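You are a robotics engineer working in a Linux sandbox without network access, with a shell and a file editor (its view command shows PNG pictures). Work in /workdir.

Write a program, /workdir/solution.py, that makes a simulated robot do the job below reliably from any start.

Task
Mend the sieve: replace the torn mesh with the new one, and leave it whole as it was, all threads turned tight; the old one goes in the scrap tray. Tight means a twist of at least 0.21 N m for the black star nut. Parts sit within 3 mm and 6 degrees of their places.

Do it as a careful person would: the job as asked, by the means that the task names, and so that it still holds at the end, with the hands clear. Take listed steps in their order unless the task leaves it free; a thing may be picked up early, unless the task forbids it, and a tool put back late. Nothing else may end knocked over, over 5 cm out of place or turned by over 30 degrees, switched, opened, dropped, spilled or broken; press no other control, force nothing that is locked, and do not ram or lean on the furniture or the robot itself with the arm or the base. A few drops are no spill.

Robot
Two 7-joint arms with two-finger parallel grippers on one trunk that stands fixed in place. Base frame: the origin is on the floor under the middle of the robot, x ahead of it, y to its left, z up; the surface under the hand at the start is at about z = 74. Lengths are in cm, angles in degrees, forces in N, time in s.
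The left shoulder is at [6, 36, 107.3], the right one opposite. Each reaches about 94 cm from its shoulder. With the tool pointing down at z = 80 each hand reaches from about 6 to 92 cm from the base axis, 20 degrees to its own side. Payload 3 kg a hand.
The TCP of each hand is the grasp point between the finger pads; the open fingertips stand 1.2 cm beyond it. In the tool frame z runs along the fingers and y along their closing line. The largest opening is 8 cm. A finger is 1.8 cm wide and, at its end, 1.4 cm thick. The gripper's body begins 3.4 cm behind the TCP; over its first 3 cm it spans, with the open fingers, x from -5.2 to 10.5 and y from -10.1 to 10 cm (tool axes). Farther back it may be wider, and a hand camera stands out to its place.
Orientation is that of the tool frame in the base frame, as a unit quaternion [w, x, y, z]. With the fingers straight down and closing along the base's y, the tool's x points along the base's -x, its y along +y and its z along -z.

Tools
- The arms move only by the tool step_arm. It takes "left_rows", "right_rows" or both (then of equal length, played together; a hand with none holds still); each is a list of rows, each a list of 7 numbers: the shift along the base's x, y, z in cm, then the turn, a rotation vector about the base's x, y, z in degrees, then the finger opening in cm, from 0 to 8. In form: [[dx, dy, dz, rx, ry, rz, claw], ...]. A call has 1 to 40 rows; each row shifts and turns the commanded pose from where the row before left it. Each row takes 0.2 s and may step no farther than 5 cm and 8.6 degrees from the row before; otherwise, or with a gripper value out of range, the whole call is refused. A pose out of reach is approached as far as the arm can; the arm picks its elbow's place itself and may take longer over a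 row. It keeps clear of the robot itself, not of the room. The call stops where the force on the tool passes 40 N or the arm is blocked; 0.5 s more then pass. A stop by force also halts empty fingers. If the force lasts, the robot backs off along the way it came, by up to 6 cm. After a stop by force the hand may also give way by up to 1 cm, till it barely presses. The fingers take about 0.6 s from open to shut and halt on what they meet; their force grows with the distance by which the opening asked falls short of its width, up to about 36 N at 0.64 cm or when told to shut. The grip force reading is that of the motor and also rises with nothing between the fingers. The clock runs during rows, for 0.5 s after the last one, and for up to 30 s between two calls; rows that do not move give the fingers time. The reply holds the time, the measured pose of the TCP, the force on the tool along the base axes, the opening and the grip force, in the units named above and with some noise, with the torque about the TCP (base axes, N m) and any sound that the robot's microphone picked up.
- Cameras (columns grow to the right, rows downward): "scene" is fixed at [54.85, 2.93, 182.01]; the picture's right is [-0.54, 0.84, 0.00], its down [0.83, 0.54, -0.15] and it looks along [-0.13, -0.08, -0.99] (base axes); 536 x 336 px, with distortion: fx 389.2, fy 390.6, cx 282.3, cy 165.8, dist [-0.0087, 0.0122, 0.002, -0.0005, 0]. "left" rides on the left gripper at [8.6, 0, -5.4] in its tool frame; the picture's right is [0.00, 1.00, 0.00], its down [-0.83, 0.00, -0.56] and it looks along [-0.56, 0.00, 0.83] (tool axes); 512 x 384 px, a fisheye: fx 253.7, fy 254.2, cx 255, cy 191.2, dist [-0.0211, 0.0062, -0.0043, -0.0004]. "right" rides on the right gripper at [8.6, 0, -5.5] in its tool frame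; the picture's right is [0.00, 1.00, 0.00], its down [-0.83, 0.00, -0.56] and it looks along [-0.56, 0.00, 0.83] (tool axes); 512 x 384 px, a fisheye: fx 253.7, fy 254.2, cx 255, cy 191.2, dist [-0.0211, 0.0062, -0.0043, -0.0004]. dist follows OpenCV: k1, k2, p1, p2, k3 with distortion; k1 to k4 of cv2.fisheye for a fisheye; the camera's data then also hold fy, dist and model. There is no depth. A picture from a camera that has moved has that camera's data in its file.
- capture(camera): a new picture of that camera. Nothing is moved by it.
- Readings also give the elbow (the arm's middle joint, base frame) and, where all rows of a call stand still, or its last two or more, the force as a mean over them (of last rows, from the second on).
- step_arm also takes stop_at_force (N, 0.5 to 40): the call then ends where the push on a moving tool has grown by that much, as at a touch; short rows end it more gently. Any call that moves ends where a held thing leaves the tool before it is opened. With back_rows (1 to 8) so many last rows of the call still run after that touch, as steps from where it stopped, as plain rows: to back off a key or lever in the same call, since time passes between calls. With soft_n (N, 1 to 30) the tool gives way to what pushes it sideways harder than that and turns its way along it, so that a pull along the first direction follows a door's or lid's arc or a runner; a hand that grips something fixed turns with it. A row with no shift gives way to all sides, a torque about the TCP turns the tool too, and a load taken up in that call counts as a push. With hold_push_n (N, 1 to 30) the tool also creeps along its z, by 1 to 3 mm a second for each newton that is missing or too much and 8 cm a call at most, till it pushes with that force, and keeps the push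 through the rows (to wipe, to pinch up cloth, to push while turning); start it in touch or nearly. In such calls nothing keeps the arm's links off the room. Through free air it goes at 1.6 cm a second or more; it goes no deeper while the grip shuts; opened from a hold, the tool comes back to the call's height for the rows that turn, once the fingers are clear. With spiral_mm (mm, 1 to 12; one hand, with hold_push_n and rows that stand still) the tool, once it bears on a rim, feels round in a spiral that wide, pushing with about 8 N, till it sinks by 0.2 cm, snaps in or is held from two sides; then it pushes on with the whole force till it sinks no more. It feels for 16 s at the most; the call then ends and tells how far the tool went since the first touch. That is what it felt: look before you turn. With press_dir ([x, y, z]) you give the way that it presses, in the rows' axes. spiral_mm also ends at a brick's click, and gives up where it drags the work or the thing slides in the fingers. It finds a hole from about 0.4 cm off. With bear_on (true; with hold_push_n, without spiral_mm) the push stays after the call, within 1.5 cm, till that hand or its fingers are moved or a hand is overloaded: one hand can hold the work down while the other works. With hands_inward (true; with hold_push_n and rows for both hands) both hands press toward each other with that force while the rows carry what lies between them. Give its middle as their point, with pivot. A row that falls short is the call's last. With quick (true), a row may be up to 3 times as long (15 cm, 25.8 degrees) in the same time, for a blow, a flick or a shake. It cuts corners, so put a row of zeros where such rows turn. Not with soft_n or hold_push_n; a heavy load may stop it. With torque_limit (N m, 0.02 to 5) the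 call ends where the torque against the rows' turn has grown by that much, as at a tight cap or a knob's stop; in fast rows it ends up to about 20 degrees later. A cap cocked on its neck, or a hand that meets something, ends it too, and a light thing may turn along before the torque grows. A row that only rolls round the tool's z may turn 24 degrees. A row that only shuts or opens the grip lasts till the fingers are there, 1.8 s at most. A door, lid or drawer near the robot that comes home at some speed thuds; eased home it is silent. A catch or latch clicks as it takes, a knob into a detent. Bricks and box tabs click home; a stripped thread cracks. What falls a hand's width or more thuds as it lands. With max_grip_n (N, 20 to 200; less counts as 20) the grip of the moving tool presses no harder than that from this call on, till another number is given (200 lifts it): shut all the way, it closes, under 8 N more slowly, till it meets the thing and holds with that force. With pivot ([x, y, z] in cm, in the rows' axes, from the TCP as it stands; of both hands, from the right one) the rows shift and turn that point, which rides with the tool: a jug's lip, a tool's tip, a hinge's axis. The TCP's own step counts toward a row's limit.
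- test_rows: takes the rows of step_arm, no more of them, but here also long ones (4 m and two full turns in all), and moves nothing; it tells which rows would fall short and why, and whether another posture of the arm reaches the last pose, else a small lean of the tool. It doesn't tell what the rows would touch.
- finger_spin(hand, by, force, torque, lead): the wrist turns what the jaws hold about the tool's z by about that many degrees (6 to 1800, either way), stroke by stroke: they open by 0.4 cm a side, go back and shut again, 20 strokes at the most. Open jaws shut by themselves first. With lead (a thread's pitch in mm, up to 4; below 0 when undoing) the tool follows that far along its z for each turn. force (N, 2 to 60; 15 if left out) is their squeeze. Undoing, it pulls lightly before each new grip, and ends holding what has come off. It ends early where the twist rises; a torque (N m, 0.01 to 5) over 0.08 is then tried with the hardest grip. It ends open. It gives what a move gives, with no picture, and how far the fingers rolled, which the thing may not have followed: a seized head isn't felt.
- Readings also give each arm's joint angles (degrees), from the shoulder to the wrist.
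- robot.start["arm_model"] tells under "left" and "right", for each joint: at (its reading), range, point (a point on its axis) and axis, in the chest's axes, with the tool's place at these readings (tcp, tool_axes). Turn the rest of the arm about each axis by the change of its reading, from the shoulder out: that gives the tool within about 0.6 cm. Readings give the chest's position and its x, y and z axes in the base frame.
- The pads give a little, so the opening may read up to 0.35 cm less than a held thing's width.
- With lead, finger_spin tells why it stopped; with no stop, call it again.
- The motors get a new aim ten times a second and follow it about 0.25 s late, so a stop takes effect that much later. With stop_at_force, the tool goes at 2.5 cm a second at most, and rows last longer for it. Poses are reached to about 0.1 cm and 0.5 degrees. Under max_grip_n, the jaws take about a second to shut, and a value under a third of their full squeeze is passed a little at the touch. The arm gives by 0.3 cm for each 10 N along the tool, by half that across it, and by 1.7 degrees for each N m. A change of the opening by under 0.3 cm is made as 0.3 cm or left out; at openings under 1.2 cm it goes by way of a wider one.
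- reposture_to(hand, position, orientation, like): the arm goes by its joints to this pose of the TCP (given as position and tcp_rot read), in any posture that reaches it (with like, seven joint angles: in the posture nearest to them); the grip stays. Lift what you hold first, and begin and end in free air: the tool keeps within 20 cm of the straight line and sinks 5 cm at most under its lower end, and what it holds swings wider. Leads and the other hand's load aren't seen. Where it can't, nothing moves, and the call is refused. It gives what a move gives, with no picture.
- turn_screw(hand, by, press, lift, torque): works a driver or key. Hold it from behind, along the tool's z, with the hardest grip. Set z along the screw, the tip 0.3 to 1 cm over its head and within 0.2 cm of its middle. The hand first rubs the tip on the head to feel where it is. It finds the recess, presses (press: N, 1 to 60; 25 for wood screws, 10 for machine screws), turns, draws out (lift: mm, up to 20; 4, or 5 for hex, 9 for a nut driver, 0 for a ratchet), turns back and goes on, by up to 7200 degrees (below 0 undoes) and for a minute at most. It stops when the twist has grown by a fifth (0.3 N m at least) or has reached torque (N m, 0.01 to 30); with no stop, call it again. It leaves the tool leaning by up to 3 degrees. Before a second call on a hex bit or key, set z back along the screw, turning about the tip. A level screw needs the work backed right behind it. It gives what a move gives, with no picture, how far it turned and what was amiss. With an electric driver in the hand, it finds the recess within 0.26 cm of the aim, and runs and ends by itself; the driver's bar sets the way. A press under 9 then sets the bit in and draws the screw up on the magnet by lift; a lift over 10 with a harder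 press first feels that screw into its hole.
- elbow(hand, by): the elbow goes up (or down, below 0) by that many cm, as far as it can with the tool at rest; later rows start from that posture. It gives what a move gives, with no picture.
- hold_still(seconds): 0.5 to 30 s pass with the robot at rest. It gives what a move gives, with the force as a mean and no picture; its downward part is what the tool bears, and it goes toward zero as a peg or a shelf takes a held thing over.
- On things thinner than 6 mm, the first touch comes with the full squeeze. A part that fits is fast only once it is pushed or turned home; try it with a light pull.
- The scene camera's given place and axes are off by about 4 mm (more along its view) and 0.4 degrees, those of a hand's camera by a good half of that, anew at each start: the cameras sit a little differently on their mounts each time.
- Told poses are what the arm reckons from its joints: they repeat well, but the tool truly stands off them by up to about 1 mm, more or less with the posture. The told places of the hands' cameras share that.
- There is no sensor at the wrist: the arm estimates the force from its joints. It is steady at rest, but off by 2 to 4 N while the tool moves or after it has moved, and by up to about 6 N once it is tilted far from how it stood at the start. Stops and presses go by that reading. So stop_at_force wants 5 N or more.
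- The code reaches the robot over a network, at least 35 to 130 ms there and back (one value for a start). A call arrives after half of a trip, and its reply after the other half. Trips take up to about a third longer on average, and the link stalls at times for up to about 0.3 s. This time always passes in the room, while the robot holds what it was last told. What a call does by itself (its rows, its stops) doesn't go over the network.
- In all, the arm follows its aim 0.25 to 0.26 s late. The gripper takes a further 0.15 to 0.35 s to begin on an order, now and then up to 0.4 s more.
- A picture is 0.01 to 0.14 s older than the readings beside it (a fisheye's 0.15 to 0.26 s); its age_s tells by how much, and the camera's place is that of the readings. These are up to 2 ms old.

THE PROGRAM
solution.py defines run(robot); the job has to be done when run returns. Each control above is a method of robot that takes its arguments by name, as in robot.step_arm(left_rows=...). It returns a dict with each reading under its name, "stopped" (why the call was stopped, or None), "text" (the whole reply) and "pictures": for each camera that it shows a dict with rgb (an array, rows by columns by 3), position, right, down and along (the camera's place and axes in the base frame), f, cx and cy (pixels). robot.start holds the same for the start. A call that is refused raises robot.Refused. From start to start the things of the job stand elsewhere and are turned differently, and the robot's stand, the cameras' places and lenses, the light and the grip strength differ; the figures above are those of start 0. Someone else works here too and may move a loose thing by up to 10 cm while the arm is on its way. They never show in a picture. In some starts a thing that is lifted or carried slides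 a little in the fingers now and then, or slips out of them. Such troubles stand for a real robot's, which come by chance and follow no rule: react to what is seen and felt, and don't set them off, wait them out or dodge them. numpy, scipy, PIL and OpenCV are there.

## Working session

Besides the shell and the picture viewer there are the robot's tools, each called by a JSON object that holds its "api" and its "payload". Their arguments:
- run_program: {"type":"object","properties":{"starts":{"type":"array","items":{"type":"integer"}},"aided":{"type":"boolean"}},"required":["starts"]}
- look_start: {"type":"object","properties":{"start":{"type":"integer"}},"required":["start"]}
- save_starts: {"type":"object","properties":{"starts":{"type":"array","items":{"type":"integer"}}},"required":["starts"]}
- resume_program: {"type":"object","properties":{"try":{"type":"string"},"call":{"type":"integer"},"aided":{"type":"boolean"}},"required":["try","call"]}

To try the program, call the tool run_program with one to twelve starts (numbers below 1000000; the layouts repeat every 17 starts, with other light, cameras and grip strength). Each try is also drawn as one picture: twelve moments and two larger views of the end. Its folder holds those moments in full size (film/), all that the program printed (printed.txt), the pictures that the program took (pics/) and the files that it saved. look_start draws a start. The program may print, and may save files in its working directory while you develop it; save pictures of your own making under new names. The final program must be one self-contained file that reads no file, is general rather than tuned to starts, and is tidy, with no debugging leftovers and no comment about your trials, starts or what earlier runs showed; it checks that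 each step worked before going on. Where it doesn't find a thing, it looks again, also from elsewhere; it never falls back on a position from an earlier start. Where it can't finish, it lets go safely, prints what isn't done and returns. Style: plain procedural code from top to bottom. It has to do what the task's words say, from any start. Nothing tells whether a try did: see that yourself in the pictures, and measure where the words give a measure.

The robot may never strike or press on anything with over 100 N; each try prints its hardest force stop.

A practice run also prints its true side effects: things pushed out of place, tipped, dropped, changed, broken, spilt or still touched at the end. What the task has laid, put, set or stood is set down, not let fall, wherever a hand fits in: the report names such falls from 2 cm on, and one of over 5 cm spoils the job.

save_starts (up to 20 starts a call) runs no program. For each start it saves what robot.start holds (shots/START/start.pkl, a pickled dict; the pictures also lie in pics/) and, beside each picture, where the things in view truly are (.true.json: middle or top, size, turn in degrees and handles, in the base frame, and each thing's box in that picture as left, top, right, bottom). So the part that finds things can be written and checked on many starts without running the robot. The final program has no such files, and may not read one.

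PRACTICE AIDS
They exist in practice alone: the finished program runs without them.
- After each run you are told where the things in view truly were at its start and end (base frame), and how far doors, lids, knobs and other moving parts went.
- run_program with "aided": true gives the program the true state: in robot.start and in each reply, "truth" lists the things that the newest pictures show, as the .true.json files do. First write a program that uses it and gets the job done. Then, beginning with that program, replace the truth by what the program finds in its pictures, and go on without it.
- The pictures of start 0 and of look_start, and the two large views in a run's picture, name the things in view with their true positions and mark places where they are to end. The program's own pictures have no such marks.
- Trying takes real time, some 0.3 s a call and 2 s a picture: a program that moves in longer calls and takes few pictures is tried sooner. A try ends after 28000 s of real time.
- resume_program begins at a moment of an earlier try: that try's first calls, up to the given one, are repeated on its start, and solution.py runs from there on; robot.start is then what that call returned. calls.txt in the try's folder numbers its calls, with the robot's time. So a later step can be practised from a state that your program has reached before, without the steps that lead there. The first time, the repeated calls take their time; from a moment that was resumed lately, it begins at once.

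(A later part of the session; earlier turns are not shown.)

```bash
cd /workdir && sed -n 186,204p runs/047_start1028/log.txt | cut -c1-420; cat dev/src/c_arms.py
```

```text
[152|289s]   step l n1 [63.11, 3.85, 83.69] aim (63.17 3.84 83.67 y-74.4 t0.0) F[0.5, 0.3, -0.4] w2.9 j3 -26.3  
[153|290s]   step l n4 [63.08, 3.81, 84.62] aim (63.17 3.84 84.57 y-74.4 t0.0) F[1.6, 1.0, -2.0] w2.9 j3 -26.6  
[154|290s]   see base frame [0.77] (66.50 13.32 74.03 y70.3 t0.2)  
[155|292s]   step l n2 [63.02, 3.81, 86.12] aim (63.17 3.84 86.11 y-74.4 t0.0) F[1.8, 0.3, -0.4] w2.9 j3 -27.1  
[155|292s] STEP take_off second nut
[156|295s]   step l n8 [48.06, -10.96, 86.09] aim (48.06 -10.96 86.10 y-74.4 t0.2) F[1.6, -0.1, -0.7] w2.9 j3 -25.0  
[157|296s]   step l n2 [48.09, -10.96, 80.68] aim (48.06 -10.96 80.60 y-74.4 t0.2) F[-0.7, 1.1, 0.7] w2.9 j3 -23.1  
[158|296s]   load second nut [0.75, 0.75] (0.03 -0.01 -1.60 y-94.9 t0.2) 
[159|298s]   step l n2 [48.02, -10.96, 76.64] aim (48.00 -10.96 76.60 y-74.4 t0.2) F[0.6, -0.1, 0.8] w2.9 j3 -20.4  
[160|299s]   step l n3 [47.94, -10.95, 75.65] aim (48.00 -10.96 75.45 y-74.4 t0.2) F[0.6, 0.0, 0.4] w2.9 j3 -19.8 {'stop_at_force': 7} stopped in row 3 (left hand): the force on the tool passed its limit at 40 N (the readings are from after the 
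[161|301s]   step l n1 [47.94, -10.95, 75.64] aim (47.94 -10.95 75.65 y-74.4 t0.3) F[1.7, -0.1, 0.0] w3.6 j3 -19.8  
[162|302s]   step l n3 [47.97, -10.92, 82.63] aim (47.94 -10.95 82.65 y-74.4 t0.3) F[0.5, -0.3, -1.0] w3.6 j3 -22.6  
[163|302s]   see second nut [0.76] (47.93 -10.97 74.04 y-169.2 t0.1)  
[163|302s] STEP take_off first handle
[164|304s]   step l n2 [47.94, -10.94, 87.99] aim (47.94 -10.95 88.00 y-74.4 t0.3) F[1.2, 0.2, 0.4] w3.6 j3 -26.1  
[165|306s]   step l n10 [70.1, 23.29, 89.13] aim (70.08 23.36 89.06 y-109.7 t7.8) F[0.2, 0.2, 1.2] w6.01 j3 -21.7  
[166|307s]   step l n1 [70.1, 23.35, 89.07] aim (70.08 23.36 89.06 y-109.7 t7.8) F[-0.3, 1.0, 0.5] w6.01 j3 -21.8  
[167|307s]   see base frame [0.8] (66.44 13.31 73.98 y70.2 t0.0)  
[167|307s]   see first handle [0.9] (69.92 22.76 80.18 y70.6 t7.7)  
# ---------------------------------------------------------------- the arms

link = {}       # the robot and its last reply
arms = {}       # for each hand: the pose it is at, the pose and opening it was told, and its camera's mount
things = {}     # name -> pose, in the axes of what carries the thing
carrier = {}    # name -> the base frame, a hand, or None for the room
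lost = set()    # things that have to be searched for
tight = set()   # nuts that are tight
turned = {}     # nut -> degrees that it has been turned since it was tight or was put on


def take_reply(reply):
    link['reply'] = reply
    for side, arm in arms.items():
        w, x, y, z = reply[side + '_tcp_rot']
        arm['at'] = np.eye(4)
        arm['at'][:3, :3] = Rotation.from_quat([x, y, z, w]).as_matrix() @ np.diag([-1, 1, -1])
        arm['at'][:3, 3] = reply[side + '_position']


def reading(side, name):
    return link['reply'][f'{side}_{name}']


def shoulder(side):
    return pose(6, 36 * SIDE[side])


def bearing(side, T):
    x, y = T[:2, 3] - shoulder(side)[:2, 3]
    return math.degrees(math.atan2(y, x))


def wrist(side, T):
    """The wrist's angle from the middle of its range; it can go 150 degrees either way."""
    return wrap(yaw_of(T) - bearing(side, T) + 45 * SIDE[side])


def with_wrist(side, T, angle):
    """The upright hand pose at the place of T with this wrist angle."""
    return pose(*T[:3, 3], bearing(side, T) - 45 * SIDE[side] + angle)


def spin_between(side, A, B):
    return bearing(side, B) + wrist(side, B) - bearing(side, A) - wrist(side, A)


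def rows_to(side, T, step=4.5):
    """Rows along the straight line to T, which turn the way round that the wrist allows."""
    arm = arms[side]
    shift, spin = T[:3, 3] - arm['aim'][:3, 3], spin_between(side, arm['aim'], T)
    lean = Rotation.from_matrix((pose(yaw=-spin) @ T)[:3, :3] @ arm['aim'][:3, :3].T).as_rotvec(degrees=True)
    count = math.ceil(max(1, np.linalg.norm(shift) / step, (abs(spin) + np.linalg.norm(lean)) / 8.3))
    turns = [Rotation.from_rotvec(spin * share * Z, degrees=True) * Rotation.from_rotvec(lean * share, degrees=True)
             for share in np.linspace(0, 1, count + 1)]
    arm['aim'] = T
    return [[*shift / count, *(b * a.inv()).as_rotvec(degrees=True), arm['opening']] for a, b in zip(turns, turns[1:])]


def roll_rows(side, angle, shift=(0, 0, 0)):
    """Rows that roll the upright hand round its own axis. Rows that hardly shift may roll three times as far."""
    arm, count = arms[side], math.ceil(max(1, abs(angle) / 23.5, min(10, abs(angle) / 8.3) * np.any(shift)))
    arm['aim'] = pose(*shift) @ arm['aim'] @ pose(yaw=angle)
    return [[*np.divide(shift, count), 0, 0, angle / count, arm['opening']]] * count


def finger_rows(side, opening):
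    arms[side]['opening'] = opening
    return [[0, 0, 0, 0, 0, 0, opening]]


def load_of(side):
    return next((name for name in things if carrier[name] == side), None)


def play(side, rows, **options):
    """Runs rows. Returns whether they were stopped, which is a mishap unless the options ask for a stop."""
    stopped = None
    while rows and not stopped:
        take_reply(link['robot'].step_arm(**{side + '_rows': np.array(rows[:40], float).tolist()}, **options))
        rows, stopped = rows[40:], link['reply']['stopped']
    arm, name = arms[side], load_of(side)
    short = np.linalg.norm(arm['at'][:3, 3] - arm['aim'][:3, 3]) > 0.8
    if short and not stopped and not options:
        arm.update(stuck=True, missed=[*arm['missed'], arm['aim']])
    arm['aim'] = (arm['at'] if stopped or short else arm['aim']).copy()
    arm['aim'][:3, 3] = np.clip(arm['aim'][:3, 3], arm['at'][:3, 3] - 0.1, arm['at'][:3, 3] + 0.1)
    if name and reading(side, 'gripper_width') < GRIPS[KIND[name]][2][0]:
        T = where(name)
        things[name], carrier[name] = pose(*T[:2, 3], TABLE, yaw_of(T)), None
        lost.add(name)
        raise Mishap(f'the {name} slipped out of the fingers')
    if (stopped or short) and not options:
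        raise Mishap(stopped or f'the {side} hand fell short')
    return bool(stopped)


def move(side, T, step=4.5, **options):
    return play(side, rows_to(side, T, step), **options)


def trimmed(side, T):
    """T, with an allowance for how far the arm stands off what it was told."""
    return T @ inv(arms[side]['at']) @ arms[side]['aim']


def lower(side, T):
    """Goes down to T till something is felt. Returns the height that is left."""
    left = math.inf
    for _ in range(4):
        touched = move(side, T, 0.5, stop_at_force=7)
        before, left = left, arms[side]['at'][2, 3] - T[2, 3]
        if not touched or left < 0.3 or before - left < 0.2:
            break
    return left


def wiggle(side, depth, radius):
    """Goes down by depth in a narrow helix, twisting a little, so that a part finds its way in."""
    top, rows = arms[side]['aim'], []
    for share in np.linspace(0, 1, 33)[1:]:
        angle, r = 8 * math.pi * share, radius * min(1, 6 * share, 6 * (1 - share))
        shift = pose(r * math.cos(angle), r * math.sin(angle), -depth * share)
        rows += rows_to(side, shift @ top @ pose(yaw=4 * r * math.sin(0.75 * angle)))
    play(side, rows, stop_at_force=14)


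def clear_height(side):
    """The height of the TCP at which the hand, with what it holds, clears the sieve."""
    name = load_of(side)
    if not name:
        return SAFE
    return TABLE + STUD_TOP + 1.3 + arms[side]['at'][2, 3] - lowest(KIND[name], where(name))


def rise(side, more=0.0):
    """Goes straight up till the hand, with what it holds, clears the sieve."""
    height = clear_height(side) + more - arms[side]['aim'][2, 3]
    if height > 0.1:
        move(side, raised(arms[side]['aim'], height), 1.5 if load_of(side) else 3)


def posture(side, T):
    """The joint angles that bring the upright hand to T with the elbow on top."""
    T = T @ pose(z=HAND)
    out, up = apart(shoulder(side), T) - 8.8, T[2, 3] - 107.3
    a, b, c = UPPER_ARM, FOREARM, math.hypot(out, up)
    cosines = np.array([(a * a + c * c - b * b) / (2 * a * c), (a * a + b * b - c * c) / (2 * a * b)])
    at_shoulder, at_elbow = np.degrees(np.arccos(np.clip(cosines, -1, 1)))
    lift, bend = 75.4 - math.degrees(math.atan2(up, out)) - at_shoulder, 206.7 - at_elbow
    return [-SIDE[side] * bearing(side, T), lift, 0, bend, 0, 180 - lift - bend, SIDE[side] * wrist(side, T) - 45]


def swing(side, T):
    """Goes to T, or over it, by the joints. This brings the elbow back on top, but the hand may sink by 5 cm."""
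    rise(side, 5)
    T = raised(T, max(0.0, clear_height(side) + 5 - T[2, 3]))
    x, y, z, w = Rotation.from_matrix(T[:3, :3] @ np.diag([-1, 1, -1])).as_quat()
    try:
        take_reply(link['robot'].reposture_to(hand=side, position=T[:3, 3].tolist(), orientation=[w, x, y, z],
                                              like=posture(side, T)))
        arms[side].update(aim=arms[side]['at'], stuck=False)
    except link['robot'].Refused:
        pass
    move(side, T)


def crooked(side):
    """Whether the arm has fallen short, or long rolls have dragged its elbow aside. With a load, more is borne."""
    return arms[side]['stuck'] or abs(reading(side, 'joint angles')[2]) > (60 if load_of(side) else 42)


def resting(side):
    return pose(31, 32 * SIDE[side], 120)


def at_rest(side):
    return np.linalg.norm(arms[side]['aim'][:3, 3] - resting(side)[:3, 3]) < 1


def rest(side):
    if not at_rest(side):
        swing(side, resting(side))


def way_round(side, T):
    """The places by which a nut or handle gets to T without passing over the open sieve."""
    if KIND.get(load_of(side)) not in TOPPLING:
        return ()
    places = [where(BASE) @ pose(x, y) for x, y in rect(-13, 13, -12.5, 12.5)]
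    places = [P for P in places if 30 < apart(shoulder(side), P) < REACH - 2]

    def cost(way):
        stops = [arms[side]['aim'], *way, T]
        points = np.vstack([np.linspace(A[:3, 3], B[:3, 3], 40) for A, B in zip(stops, stops[1:])])
        over = within(carry(inv(where(BASE)), points)[:, :2], (-9, -7), (9, 7)).any()
        return sum(map(apart, stops, stops[1:])) + 100 * over

    return min((way for count in range(3) for way in permutations(places, count)), key=cost)


def travel(side, T, opening=None):
    """Up, across and down to T, with the other arm out of the way."""
    rest(OTHER[side])
    rise(side)
    if opening is not None:
        arms[side]['opening'] = opening
    step = 3 if load_of(side) else 4.5
    if not (at_rest(side) or crooked(side)):
        rows, A = [], arms[side]['aim']
        for P in way_round(side, T):
            rows += rows_to(side, pose(*P[:2, 3], 0, bearing(side, P) - bearing(side, A)) @ pose(*-A[:2, 3]) @ A, step)
        play(side, rows + rows_to(side, raised(T, max(0.0, clear_height(side) - T[2, 3])), step))
    if at_rest(side) or crooked(side):
        swing(side, T)
    move(side, T, step)
```

```bash
cd /workdir && cat dev/src/a_model.py dev/src/b_vision.py
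```

```text
"""Mend the sieve: take it apart, swap the torn mesh for the new one and put it together again.

Poses are 4 x 4 matrices, in cm. A thing's pose stands at its foot, with x along its long side. A hand's pose
stands at its TCP, with z up the wrist, y along the closing line and x away from the camera.
"""
import math
import time
from itertools import islice, permutations

import cv2
import numpy as np
from scipy.ndimage import gaussian_filter
from scipy.optimize import least_squares
from scipy.spatial.transform import Rotation

TABLE = 74.0
STUD = 10.1             # a stud's distance from the middle of the sieve
STUD_TOP = 9.2
PITCH = 0.125           # of the studs' thread
THREAD = 2160           # degrees from the thread's beginning to a seated nut
RIDE = 0.7              # a free nut rests this much over its seat
SAFE = 88.0             # at this height of the TCP the empty fingers clear everything
REACH = 78.5            # from the shoulder, with the fingers pointing down
UPPER_ARM, FOREARM, HAND = 32.66, 39.28, 20.7
SIDE = {'left': 1, 'right': -1}
OTHER = {'left': 'right', 'right': 'left'}
X, Y, Z = np.eye(3)
inv = np.linalg.inv


class Mishap(Exception):
    """A step went wrong in a way that allows another attempt."""


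class GiveUp(Exception):
    """The job cannot be finished."""


# ---------------------------------------------------------------- poses

def pose(x=0.0, y=0.0, z=0.0, yaw=0.0):
    c, s = math.cos(math.radians(yaw)), math.sin(math.radians(yaw))
    return np.array([[c, -s, 0, x], [s, c, 0, y], [0, 0, 1, z], [0, 0, 0, 1.0]])


def nudged(T, step):
    """T, shifted by step[:3] and turned by the rotation vector step[3:] (degrees) in its own axes."""
    D = np.eye(4)
    D[:3, :3] = cv2.Rodrigues(np.radians(np.asarray(step[3:], float)))[0]
    D[:3, 3] = step[:3]
    return T @ D


def tipped(angle):
    """A turn about y, which leans z toward x."""
    return nudged(pose(), [0, 0, 0, 0, angle, 0])


def gap(A, B):
    """The step that nudges A onto B."""
    D = inv(A) @ B
    return np.r_[D[:3, 3], Rotation.from_matrix(D[:3, :3]).as_rotvec(degrees=True)]


def carry(T, points):
    return np.asarray(points, float) @ T[:3, :3].T + T[:3, 3]


def raised(T, height):
    return pose(z=height) @ T


def yaw_of(T):
    return math.degrees(math.atan2(T[1, 0] - T[0, 1], T[0, 0] + T[1, 1]))


def tilt_of(T):
    return math.degrees(math.acos(min(1.0, max(-1.0, T[2, 2]))))


def apart(A, B):
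    return float(np.linalg.norm(A[:2, 3] - B[:2, 3]))


def wrap(angle):
    return (angle + 180) % 360 - 180


# ---------------------------------------------------------------- shapes
# A shape holds points along its edges and boxes for its bulk. A row of its edges is: point, direction,
# the normals of the two faces that meet there, and the radius by which the edge is rounded.

def edge(a, b, n1, n2, step, radius=0.0):
    a, b = np.array(a, float), np.array(b, float)
    length = np.linalg.norm(b - a)
    count = max(1, int(length / step))
    return [[*(a + (b - a) * (i + 0.5) / count), *((b - a) / length), *n1, *n2, radius] for i in range(count)]


def prism(corners, z0, z1, step, parts='top foot sides', hole=False):
    corners = np.array(corners, float)
    sides = np.roll(corners, -1, 0) - corners
    normals = np.c_[sides[:, 1], -sides[:, 0], 0 * sides[:, 0]] / np.linalg.norm(sides, axis=1)[:, None]
    normals *= -1 if hole else 1
    rows = []
    for i, (p, q) in enumerate(zip(corners, corners + sides)):
        if 'top' in parts:
            rows += edge([*p, z1], [*q, z1], Z, normals[i], step)
        if 'foot' in parts:
            rows += edge([*p, z0], [*q, z0], -Z, normals[i], step)
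        if 'sides' in parts:
            rows += edge([*p, z0], [*p, z1], normals[i - 1], normals[i], step, 1e-4 * (len(corners) > 4))
    return rows


def rect(x0, x1, y0, y1):
    return [(x0, y0), (x1, y0), (x1, y1), (x0, y1)]


def ring(x, radius, count, lobe=0.0):
    angles = np.arange(count) * 2 * np.pi / count
    radii = radius - lobe * np.cos(6 * angles)
    return np.c_[x + radii * np.cos(angles), radii * np.sin(angles)]


def underside(radius, count):
    """A circle that shows only from below."""
    return [[*row[:9], *-Z, 0.0] for row in prism(ring(0, radius, count), 0, 0, 1, 'foot')]


def rounded_box(box, radius, step):
    lo, hi = np.array(box[::2]) + radius, np.array(box[1::2]) - radius
    rows = []
    for k in np.flatnonzero(hi - lo > 0.05):
        i, j = (k + 1) % 3, (k + 2) % 3
        for si, sj in ((-1, -1), (-1, 1), (1, -1), (1, 1)):
            a = lo.copy()
            a[i], a[j] = (hi if si > 0 else lo)[i], (hi if sj > 0 else lo)[j]
            rows += edge(a, a + (hi - lo) * np.eye(3)[k], si * np.eye(3)[i], sj * np.eye(3)[j], step, radius)
    return rows


def walls(x, y, xi, yi, z0, z1):
    return [(-x, -xi, -y, y, z0, z1), (xi, x, -y, y, z0, z1), (-x, x, -y, -yi, z0, z1), (-x, x, yi, y, z0, z1)]


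def lattice(xs, ys, z):
    return np.array([(x, y, z) for x in xs for y in ys], float)


def shape(rows, boxes, **more):
    boxes = np.array(boxes, float).reshape(-1, 3, 2)
    return dict(rows=np.array(rows), lo=boxes[:, :, 0] + 0.04, hi=boxes[:, :, 1] - 0.04, **more)


# A colour is the middle and the spread of: brightness, red less green, green less blue, all against the table.
WOOD = ((1.0, 0.2, 0.28), (0.6, 0.25, 0.15))
GREEN = ((0.7, -0.42, 0.36), (0.7, 0.28, 0.35))
BLACK = ((0.25, 0.0, 0.03), (0.35, 0.25, 0.3))
RED = ((0.7, 1.1, 0.08), (0.6, 0.55, 0.3))
GAUZE = ((0.7, 0.3, 0.08), (0.8, 0.9, 0.4))


def base_shape():
    rows = prism(rect(-12, 12, -8, 8), 0, 3.5, 0.41) + prism(rect(-8.2, 8.2, -6.1, 6.1), 0, 3.5, 0.47, 'top', True)
    boxes = walls(12, 8, 8.2, 6.1, 0, 3.5)
    for s in (-1, 1):
        x = s * STUD
        rows += rounded_box((x - 0.39, x + 0.39, -0.39, 0.39, 6.1, STUD_TOP), 0.39, 0.27)
        rows += prism(ring(x, 0.35, 12), 0, STUD_TOP, 1, 'top')
        rows += edge((-7.7, s * 5.4, 2), (7.7, s * 5.4, 2), Z, -s * Y, 0.47)
        boxes.append((x - 0.4, x + 0.4, -0.4, 0.4, 0, STUD_TOP))
    return shape(rows, boxes, top=3.5, period=180, colour=WOOD, face=lattice(range(-11, 12, 2), (-7, 7), 3.5))


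def clamp_shape():
    rows = prism(rect(-12, 12, -8, 8), 0, 2.4, 0.41) + prism(rect(-8.2, 8.2, -5.4, 5.4), 0, 2.4, 0.47, 'top', True)
    boxes = walls(12, 8, 8.2, 6.1, 0, 2.4) + walls(12, 8, 8.2, 5.4, 1.5, 2.4)[2:]
    for s in (-1, 1):
        rows += prism(ring(s * STUD, 0.5, 16), 0, 2.4, 1, 'top', True)
        for q in (-1, 1):
            rib = (*sorted((s * 8.6, s * 11.7)), *sorted((q * 2.6, q * 3.1)), 2.4, 2.9)
            rows += prism(rect(*rib[:4]), 2.4, 2.9, 0.37, 'top')
            boxes.append(rib)
    return shape(rows, boxes, top=2.4, period=180, colour=WOOD, face=lattice(range(-11, 12, 2), (-6.7, 6.7), 2.4))


def mesh_shape():
    rows = prism(rect(-8.05, 8.05, -5.95, 5.95), 0, 3, 0.43)
    rows += prism(rect(-7.77, 7.77, -5.67, 5.67), 0.1, 3, 0.43, 'top foot', True)
    boxes = walls(8.05, 5.95, 7.77, 5.67, 0, 3) + [(-8, 8, -5.9, 5.9, -0.1, 0)]
    return shape(rows, boxes, top=3.0, period=180, colour=GAUZE, face=lattice(range(-6, 7, 3), (-4, 0, 4), 0.2))


def tray_shape():
    rows = prism(rect(-11.9, 11.9, -9.4, 9.4), 0, 3.5, 0.43, 'top foot')
    return shape(rows, walls(11.9, 9.4, 11.6, 9.1, 0, 3.5), top=3.5, period=180, colour=RED,
                 face=lattice(range(-10, 11, 4), (-7.5, 0, 7.5), 0.4))


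def handle_shape():
    plate, bar = (-1.6, 3.4, -2.5, 2.5, 0, 1.4), (3.4, 4.8, -2.5, 2.5, 0, 2.8)
    rows = prism(rect(*plate[:4]), 0, 1.4, 0.21) + rounded_box(bar, 0.42, 0.21)
    rows += prism(ring(0, 0.5, 16), 0, 1.4, 1, 'top', True) + underside(0.5, 16)
    face = lattice((-1.1, 0, 1.2, 2.5, 4.1), (-2, -1, 1, 2), 1.4)
    face[-4:, 2] = 2.8
    return shape(rows, [plate, bar], top=1.4, period=360, colour=GREEN, face=face)


def nut_shape():
    rows = prism(ring(0, 1.446, 36, 0.06), 0.63, 1.6, 0.3, 'foot sides')
    rows += prism(ring(0, 1.316, 36, 0.06), 0, 1.6, 0.3, 'top') + prism(ring(0, 0.42, 16), 0, 1.6, 1, 'top', True)
    rows += prism(ring(0, 0.9, 24), 0, 0.4, 0.13, 'sides') + underside(0.9, 24) + underside(0.4, 16)
    boxes = [(-x, x, -y, y, 0.63, 1.6) for x, y in ((0.95, 0.95), (1.25, 0.5), (0.5, 1.25))]
    return shape(rows, boxes, top=1.6, period=60, colour=BLACK, face=np.c_[ring(0, 1.0, 12), np.full(12, 1.3)])


def gripper_shape(width, body=()):
    """The fingers, which widen toward the top, and the boxes of the body."""
    boxes = [(-1.1, 1.1, *sorted((s * (width / 2 + inner), s * (width / 2 + outer))), low, high) for s in (-1, 1)
             for inner, outer, low, high in ((-0.1, 1.5, -1.3, 1.2), (0.3, 2.1, 1.0, 2.0), (0.6, 2.8, 1.5, 4.0))]
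    return shape([], [*boxes, *body])


def joined(parts):
    """One shape of several (shape, pose) that stand square; it is searched for by the last one's top."""
    rows, lo, hi = [], [], []
    for part, T in parts:
        r = part['rows']
        rows.append(np.c_[carry(T, r[:, :3]), (r[:, 3:12].reshape(-1, 3) @ T[:3, :3].T).reshape(-1, 9), r[:, 12]])
        a, b = carry(T, part['lo']), carry(T, part['hi'])
        lo.append(np.minimum(a, b))
        hi.append(np.maximum(a, b))
    return dict(part, rows=np.vstack(rows), lo=np.vstack(lo), hi=np.vstack(hi), top=part['top'] + T[2, 3],
                face=carry(T, part['face']))


SHAPES = dict(base=base_shape(), clamp=clamp_shape(), mesh=mesh_shape(), tray=tray_shape(), handle=handle_shape(),
              nut=nut_shape())
KIND = {'base frame': 'base', 'scrap tray': 'tray', 'torn mesh': 'mesh', 'new mesh': 'mesh', 'clamp frame': 'clamp',
        'first handle': 'handle', 'second handle': 'handle', 'first nut': 'nut', 'second nut': 'nut'}
SEATS = {'torn mesh': pose(z=2.0), 'new mesh': pose(z=2.0), 'clamp frame': pose(z=3.5),
         'first handle': pose(STUD, 0, 5.9), 'second handle': pose(-STUD, 0, 5.9, 180),
         'first nut': pose(STUD, 0, 7.3), 'second nut': pose(-STUD, 0, 7.3, 180)}
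BASE, TRAY = 'base frame', 'scrap tray'
NUTS, HANDLES = ('first nut', 'second nut'), ('first handle', 'second handle')
UNDER = dict(zip(NUTS, HANDLES))
LEANING = pose(1.9) @ tipped(8) @ pose(-1.9)    # a loose handle tips over the clamp frame's edge

# How each kind is gripped: the hand's poses on it, the opening to come with, and the widths that show it is held.
GRIPS = dict(
    nut=([pose(z=1.55, yaw=a) for a in range(0, 360, 30)], 4.0, (2.5, 3.1)),
    handle=([pose(0.3, 0, 1.9, a) for a in (0, 180)], 6.0, (4.6, 6.6)),
    clamp=([pose(0, y, 2.6, a) for y in (-6.7, 6.7) for a in (0, 180)], 3.7, (2.25, 2.8)),
    mesh=([pose(0, y, 3.0, a) @ pose(1.0) for y in (-5.8, 5.8) for a in (0, 180)], 1.8, (0.08, 0.6)))
# Further lines along which the small parts can be pinched, as poses with y along the line.
PINCHES = dict(nut=[pose(z=1.0, yaw=a) for a in range(0, 360, 30)],
               handle=[pose(x, 0, 0.7, a) for x in (1.6, -0.6, 4.1) for a in (0, 180)]
               + [pose(1.6, y, 0.7, a) for y in (0, -1.6, 1.6) for a in (90, 270)])
BODY = [(-5.2, 3.4, -10.1, 10.1, 3.4, 12), (-10.5, -7, -4, 4, 4.6, 12), (-10.5, 5.2, -10.1, 10.1, 5.7, 12),
        (-9, 9, -9, 9, 14, 30)]
# For the parts that can topple: the middle, and the tilt at which they rest upside down.
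TOPPLING = dict(nut=((0, 0, 0.9), 180), handle=((1.6, 0, 0.9), 164))
# For each way that they lie: the hand's lean as it begins to roll one over, and the tilt at which it sets it down.
# A handle that stands on edge needs to go only well past its point of balance.
ROLLS = {('nut', 90): (-35, 0), ('nut', 180): (-30, 95), ('handle', 90): (-30, 30), ('handle', 164): (-37, 90)}
# How far over its resting place each kind first meets the sieve.
ENTRY = dict(nut=STUD_TOP - 7.3 - RIDE, handle=STUD_TOP - 5.9, clamp=STUD_TOP - 3.5, mesh=1.5)


def lowest(kind, T):
    rows = SHAPES[kind]['rows']
    return (carry(T, rows[:, :3])[:, 2] - rows[:, 12]).min()


# ---------------------------------------------------------------- pictures

def make_view(picture, cast=None):
    """A picture, its camera and its gradients; cast is the table's colour in this camera."""
    T = np.eye(4)
    T[:3, :3] = Rotation.from_matrix(np.c_[picture['right'], picture['down'], picture['along']]).as_matrix()
    T[:3, 3] = picture['position']
    rgb = np.asarray(picture['rgb'], np.float32)
    pixels = rgb[::4, ::4].reshape(-1, 3) + 1
    pixels = pixels[pixels.min(1) >= np.percentile(pixels.min(1), 45)]
    vivid = 1 - pixels.min(1) / pixels.max(1)
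    grey = np.median(pixels[vivid <= np.percentile(vivid, 60)], 0)
    if cast is not None:
        grey = cast * grey.mean() / cast.mean()
    r, g, b = cv2.split(rgb)
    mix = cv2.GaussianBlur(cv2.merge([(r + g + b) / 3, 0.8 * (r - g), 0.8 * (g - b)]), (0, 0), 0.6)
    r, g, b = cv2.split(cv2.GaussianBlur(rgb, (0, 0), 1.0) / grey.astype(np.float32))
    light = (r + g + b) / 3
    return dict(T=T, f=np.array([picture['f'], picture['fy']]), c=np.array([picture['cx'], picture['cy']]),
                k=np.array(picture['dist']), fisheye=picture['model'] == 'fisheye', grey=grey, mix=mix,
                tint=cv2.merge([light, (r - g) / (light + 0.05), (g - b) / (light + 0.05)]),
                gx=cv2.Sobel(mix, -1, 1, 0, scale=1 / 8), gy=cv2.Sobel(mix, -1, 0, 1, scale=1 / 8),
                light=cv2.GaussianBlur(mix[..., 0], (0, 0), 2.0), blockers=[], side=None)


def project(view, points):
    c = (points - view['T'][:3, 3]) @ view['T'][:3, :3]
    k = view['k']
    if view['fisheye']:
        r = np.hypot(c[..., 0], c[..., 1]) + 1e-9
        angle = np.minimum(np.arctan2(r, c[..., 2]), 1.5)
        s = angle * angle
        xy = c[..., :2] * (angle * (1 + s * (k[0] + s * (k[1] + s * (k[2] + s * k[3])))) / r)[..., None]
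    else:
        x, y = c[..., 0] / c[..., 2], c[..., 1] / c[..., 2]
        s = x * x + y * y
        g = 1 + s * (k[0] + s * (k[1] + s * k[4]))
        xy = np.stack([x * g + 2 * k[2] * x * y + k[3] * (s + 2 * x * x),
                       y * g + 2 * k[3] * x * y + k[2] * (s + 2 * y * y)], -1)
    return xy * view['f'] + view['c']


def in_picture(view, uv, margin=4):
    """Inside the picture and, for a hand's camera, inside the lens's circle and clear of the gripper's body."""
    h, w = view['light'].shape
    ok = (uv[..., 0] > margin) & (uv[..., 0] < w - 1 - margin) & (uv[..., 1] > margin) & (uv[..., 1] < h - 1 - margin)
    if view['fisheye']:
        du, dv = uv[..., 0] - view['c'][0], uv[..., 1] - view['c'][1]
        ok &= (np.hypot(du, dv) < 262 - margin) & (dv < 165 - 0.00088 * du * du)
    return ok


def hidden(view, points, others):
    """Which points lie behind the fingers or behind one of the others, given as (shape, pose)."""
    out = np.zeros(len(points), bool)
    for part, T in [*others, *view['blockers']]:
        eye = carry(inv(T), view['T'][:3, 3])
        ray = carry(inv(T), points) - eye
        ray = np.where(abs(ray) < 1e-9, 1e-9, ray)[:, None]
        a, b = (part['lo'] - eye) / ray, (part['hi'] - eye) / ray
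        near, far = np.minimum(a, b).max(2), np.maximum(a, b).min(2)
        out |= ((near < far) & (near < 1) & (near > 0)).any(1)
    return out


def sample(image, uv):
    at = uv.astype(np.float32).reshape(len(uv), -1, 2)
    out = cv2.remap(image, at, None, cv2.INTER_LINEAR, borderMode=cv2.BORDER_REPLICATE)
    return out.reshape(uv.shape[:-1] + image.shape[2:])


def likeness(view, uv, colour):
    """From 0 to 1: how well the picture matches a colour at these pixels."""
    return np.exp(-0.5 * (((sample(view['tint'], uv) - colour[0]) / colour[1]) ** 2).sum(-1))


def outline(view, part, T, others):
    """The edge points that the camera sees of a shape at T, and their directions, in the shape's axes."""
    rows = part['rows']
    points, along, n1, n2, radius = rows[:, :3], rows[:, 3:6], rows[:, 6:9], rows[:, 9:12], rows[:, 12:]
    ray = carry(inv(T), view['T'][:3, 3]) - points
    ray /= np.linalg.norm(ray, axis=1)[:, None]
    a, b = (ray * n1).sum(1), (ray * n2).sum(1)
    keep = np.where(radius[:, 0] > 0, a * b < 0, np.maximum(a, b) > 0.02) & (abs((ray * along).sum(1)) < 0.96)
    out = np.cross(along, ray)
    out *= (np.sign((out * (n1 + n2)).sum(1)) / (np.linalg.norm(out, axis=1) + 1e-9))[:, None]
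    points = points + radius * out
    keep = np.flatnonzero(keep & in_picture(view, project(view, carry(T, points))))
    keep = keep[~hidden(view, carry(T, (points + 0.3 * radius * out)[keep]), [(part, T), *others])]
    return points[keep], along[keep]


def profiles(view, T, points, along, reach):
    """For each edge point: its pixel, the edge's normal, and the strengths and offsets of edges along that normal."""
    uv = project(view, carry(T, points))
    ahead = project(view, carry(T, points + 0.02 * along)) - uv
    ahead /= np.linalg.norm(ahead, axis=1)[:, None] + 1e-9
    normal = np.c_[-ahead[:, 1], ahead[:, 0]]
    steps = np.arange(-reach - 1, reach + 1.01, 0.5)
    at = uv[:, None, None] + steps[:, None, None] * normal[:, None, None]
    at = at + np.array([-1.5, 0, 1.5])[:, None] * ahead[:, None, None]
    gx, gy = sample(view['gx'], at).mean(2), sample(view['gy'], at).mean(2)
    across = np.linalg.norm(gx * normal[:, None, :1] + gy * normal[:, None, 1:], axis=2)
    askew = np.linalg.norm(gx * ahead[:, None, :1] + gy * ahead[:, None, 1:], axis=2)
    grain = 1.0 + 0.012 * sample(view['light'], at[:, :, 1])
    before, middle, after = across[:, :-4], across[:, 2:-2], across[:, 4:]
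    strength = np.clip((across - askew) / grain - 0.7, 0, None)[:, 2:-2]
    strength = strength / (strength + 1.0) * ((middle >= across[:, 1:-3]) & (middle > across[:, 3:-1]))
    peak = 0.5 * (before - after) / np.minimum(before - 2 * middle + after, -1e-6)
    return uv, normal, strength, steps[2:-2] + np.clip(peak, -0.5, 0.5)


def slopes(view, T, points, uv, normal):
    """How many pixels each edge point moves along its normal for a unit of each of the six nudges."""
    moved = [project(view, carry(nudged(T, 0.01 * unit), points)) for unit in np.eye(6)]
    return ((np.array(moved) - uv) * normal).sum(2).T / 0.01


def guesses(view, part, T, spread, others):
    """The three poses near T that lay most of the outline on edges, by a random search that narrows down."""
    points, along = outline(view, part, T, others)
    if len(points) < 10:
        return []
    every = max(1, len(points) // 130)
    points, along = points[::every], along[::every]
    J = (slopes(view, T, points, *profiles(view, T, points, along, 0)[:2]) * spread).T
    reach = int(np.clip(2.5 * np.percentile(np.linalg.norm(J, axis=0), 90), 4, 45))
    strength = profiles(view, T, points, along, reach)[2].astype(np.float32)
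    values, axes = np.linalg.eigh(J @ J.T / len(points))
    random = np.random.default_rng(0)
    tries = np.r_[np.zeros((1, 6)), 1.2 * random.normal(size=(3000, 6))]
    for blur in (2.5, 1.8, 1.3, 0.9):
        soft = strength.copy()
        for k in range(1, int(5 * blur)):
            fall = math.exp(-0.125 * (k / blur) ** 2)
            soft[:, k:] = np.maximum(soft[:, k:], fall * strength[:, :-k])
            soft[:, :-k] = np.maximum(soft[:, :-k], fall * strength[:, k:])
        soft = np.pad(soft, ((0, 0), (1, 1)))
        column = np.clip(np.rint(2 * (tries @ J + reach) + 1), 0, soft.shape[1] - 1).astype(int)
        score = soft[np.arange(len(points)), column].mean(1) - 0.002 * (tries ** 2).sum(1)
        best = []
        for step in tries[np.argsort(-score)[:400]]:
            if len(best) < 12 and (not best or (((step - np.array(best)) @ J) ** 2).mean(1).min() > 0.64 * blur ** 2):
                best.append(step)
        jitter = random.normal(size=(len(best), 120, 6)) * np.minimum(0.6, 0.45 * blur / np.sqrt(abs(values) + 1e-9))
        jitter[:, 0] = 0
        tries = (np.array(best)[:, None] + jitter @ axes.T).reshape(-1, 6)
    return [nudged(T, step * spread) for step in best[:3]]


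def fit(view, part, T, expected, spread, others):
    """Draws the outline at T onto the nearest edges. Returns the pose and the share of the outline that fits."""
    for reach in (3, 2, 2):
        points, along = outline(view, part, T, others)
        if len(points) < 20:
            return T, 0.0
        uv, normal, strength, offset = profiles(view, T, points, along, reach)
        nearest = np.arange(len(uv)), (strength * np.exp(-0.5 * (offset / (0.8 * reach)) ** 2)).argmax(1)
        strength, offset = strength[nearest], offset[nearest]
        J, strayed, step = slopes(view, T, points, uv, normal), gap(expected, T), np.zeros(6)
        for _ in range(4):
            miss = J @ step - offset
            weight = strength / (1 + (2 * miss / reach) ** 2) ** 2 / 4
            step -= np.linalg.solve(J.T @ (J * weight[:, None]) + np.diag(spread ** -2.0),
                                    J.T @ (weight * miss) + (strayed + step) / spread ** 2)
        T = nudged(T, step)
    return T, float(np.mean(np.minimum(1, 1.5 * strength) * np.exp(-0.5 * ((J @ step - offset) / 0.8) ** 2)))


def locate(view, part, expected, spread, others=()):
    """The pose of a shape that stands within about spread of where it is expected, and a score from 0 to 1."""
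    spread = np.array(spread, float)
    fits = [fit(view, part, T, expected, spread, others) for T in guesses(view, part, expected, spread, others)]
    return max(fits, key=lambda found: found[1], default=(expected, 0.0))


def colour_share(view, part, T, others):
    """From 0 to 1: whether the top of a shape at T has its colour."""
    face = carry(T, part['face'])
    uv = project(view, face)
    uv = uv[in_picture(view, uv) & ~hidden(view, face, others)]
    if len(uv) < 3:
        return 0.5
    share = likeness(view, uv, part['colour']).mean() / 0.3
    if part['colour'] == BLACK:     # unlike a shadow or the gauze, a black thing stands out from all round it
        around = uv.mean(0) + ring(0, 2.1 * view['f'][0] / np.linalg.norm(face.mean(0) - view['T'][:3, 3]), 24)
        inner, outer = np.median(sample(view['tint'], uv), 0), sample(view['tint'], around)
        contrast = outer[:, 0] / (inner[0] + 0.01) + np.linalg.norm(outer[:, 1:] - inner[1:], axis=1)
        share = min(share, np.median(contrast) - 0.8)
    return float(np.clip(share, 0, 1))


def candidates(view, part, ground, radius):
    """Rough poses, with scores, for a shape that stands on the plane of the pose ground, within radius of it."""
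    rows = part['rows']
    rows = rows[(abs(rows[:, 2] - part['top']) < 0.1) & (rows[:, 8] > 0.9)]
    size = np.hypot(*part['face'][:, :2].T).max() + 3
    cell, turn = (0.2, 15) if size < 8 else (0.35, 5)
    steps, half = np.arange(-radius - size, radius + size, cell), int(size / cell) + 2
    plane = np.stack([*np.meshgrid(steps, steps), np.full((len(steps),) * 2, part['top'])], -1)
    uv = project(view, carry(ground, plane))
    seen = in_picture(view, uv)
    pixels = cell * view['f'][0] / np.linalg.norm(carry(ground, part['top'] * Z) - view['T'][:3, 3])
    flat = sample(cv2.GaussianBlur(view['mix'], (0, 0), max(0.3, 0.35 * pixels)), uv)
    gx, gy = cv2.Sobel(flat, -1, 1, 0, scale=1 / 8), cv2.Sobel(flat, -1, 0, 1, scale=1 / 8)
    weight = seen / ((gx * gx + gy * gy).sum(2) + (1.5 + 0.02 * flat[..., 0]) ** 2)
    maps = (gx * gx - gy * gy).sum(2) * weight, 2 * (gx * gy).sum(2) * weight, seen * likeness(view, uv, part['colour'])
    maps = [cv2.GaussianBlur(m.astype(np.float32), (0, 0), 0.8) for m in maps]
    yaws, scores = range(0, part['period'], turn), []
    for yaw in yaws:
        R = pose(yaw=yaw)[:2, :2]
        nx, ny = R @ rows[:, 9:11].T
        scores.append(0)
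        for image, points, value in zip(maps, (rows, rows, part['face']), (nx * nx - ny * ny, 2 * nx * ny, 0.4)):
            kernel = np.zeros((2 * half + 1,) * 2, np.float32)
            column, row = np.rint(points[:, :2] @ R.T / cell).astype(int).T + half
            np.add.at(kernel, (row, column), value / len(points))
            scores[-1] = scores[-1] + cv2.filter2D(image, -1, kernel, borderType=cv2.BORDER_CONSTANT)
    best, which = np.max(scores, 0), np.argmax(scores, 0)
    peaks = np.argwhere((best >= cv2.dilate(best, np.ones((9, 9)))) & (best > 0.25))
    return [(best[i, j], ground @ pose(*plane[i, j, :2], 0, yaws[which[i, j]])) for i, j in peaks]
```

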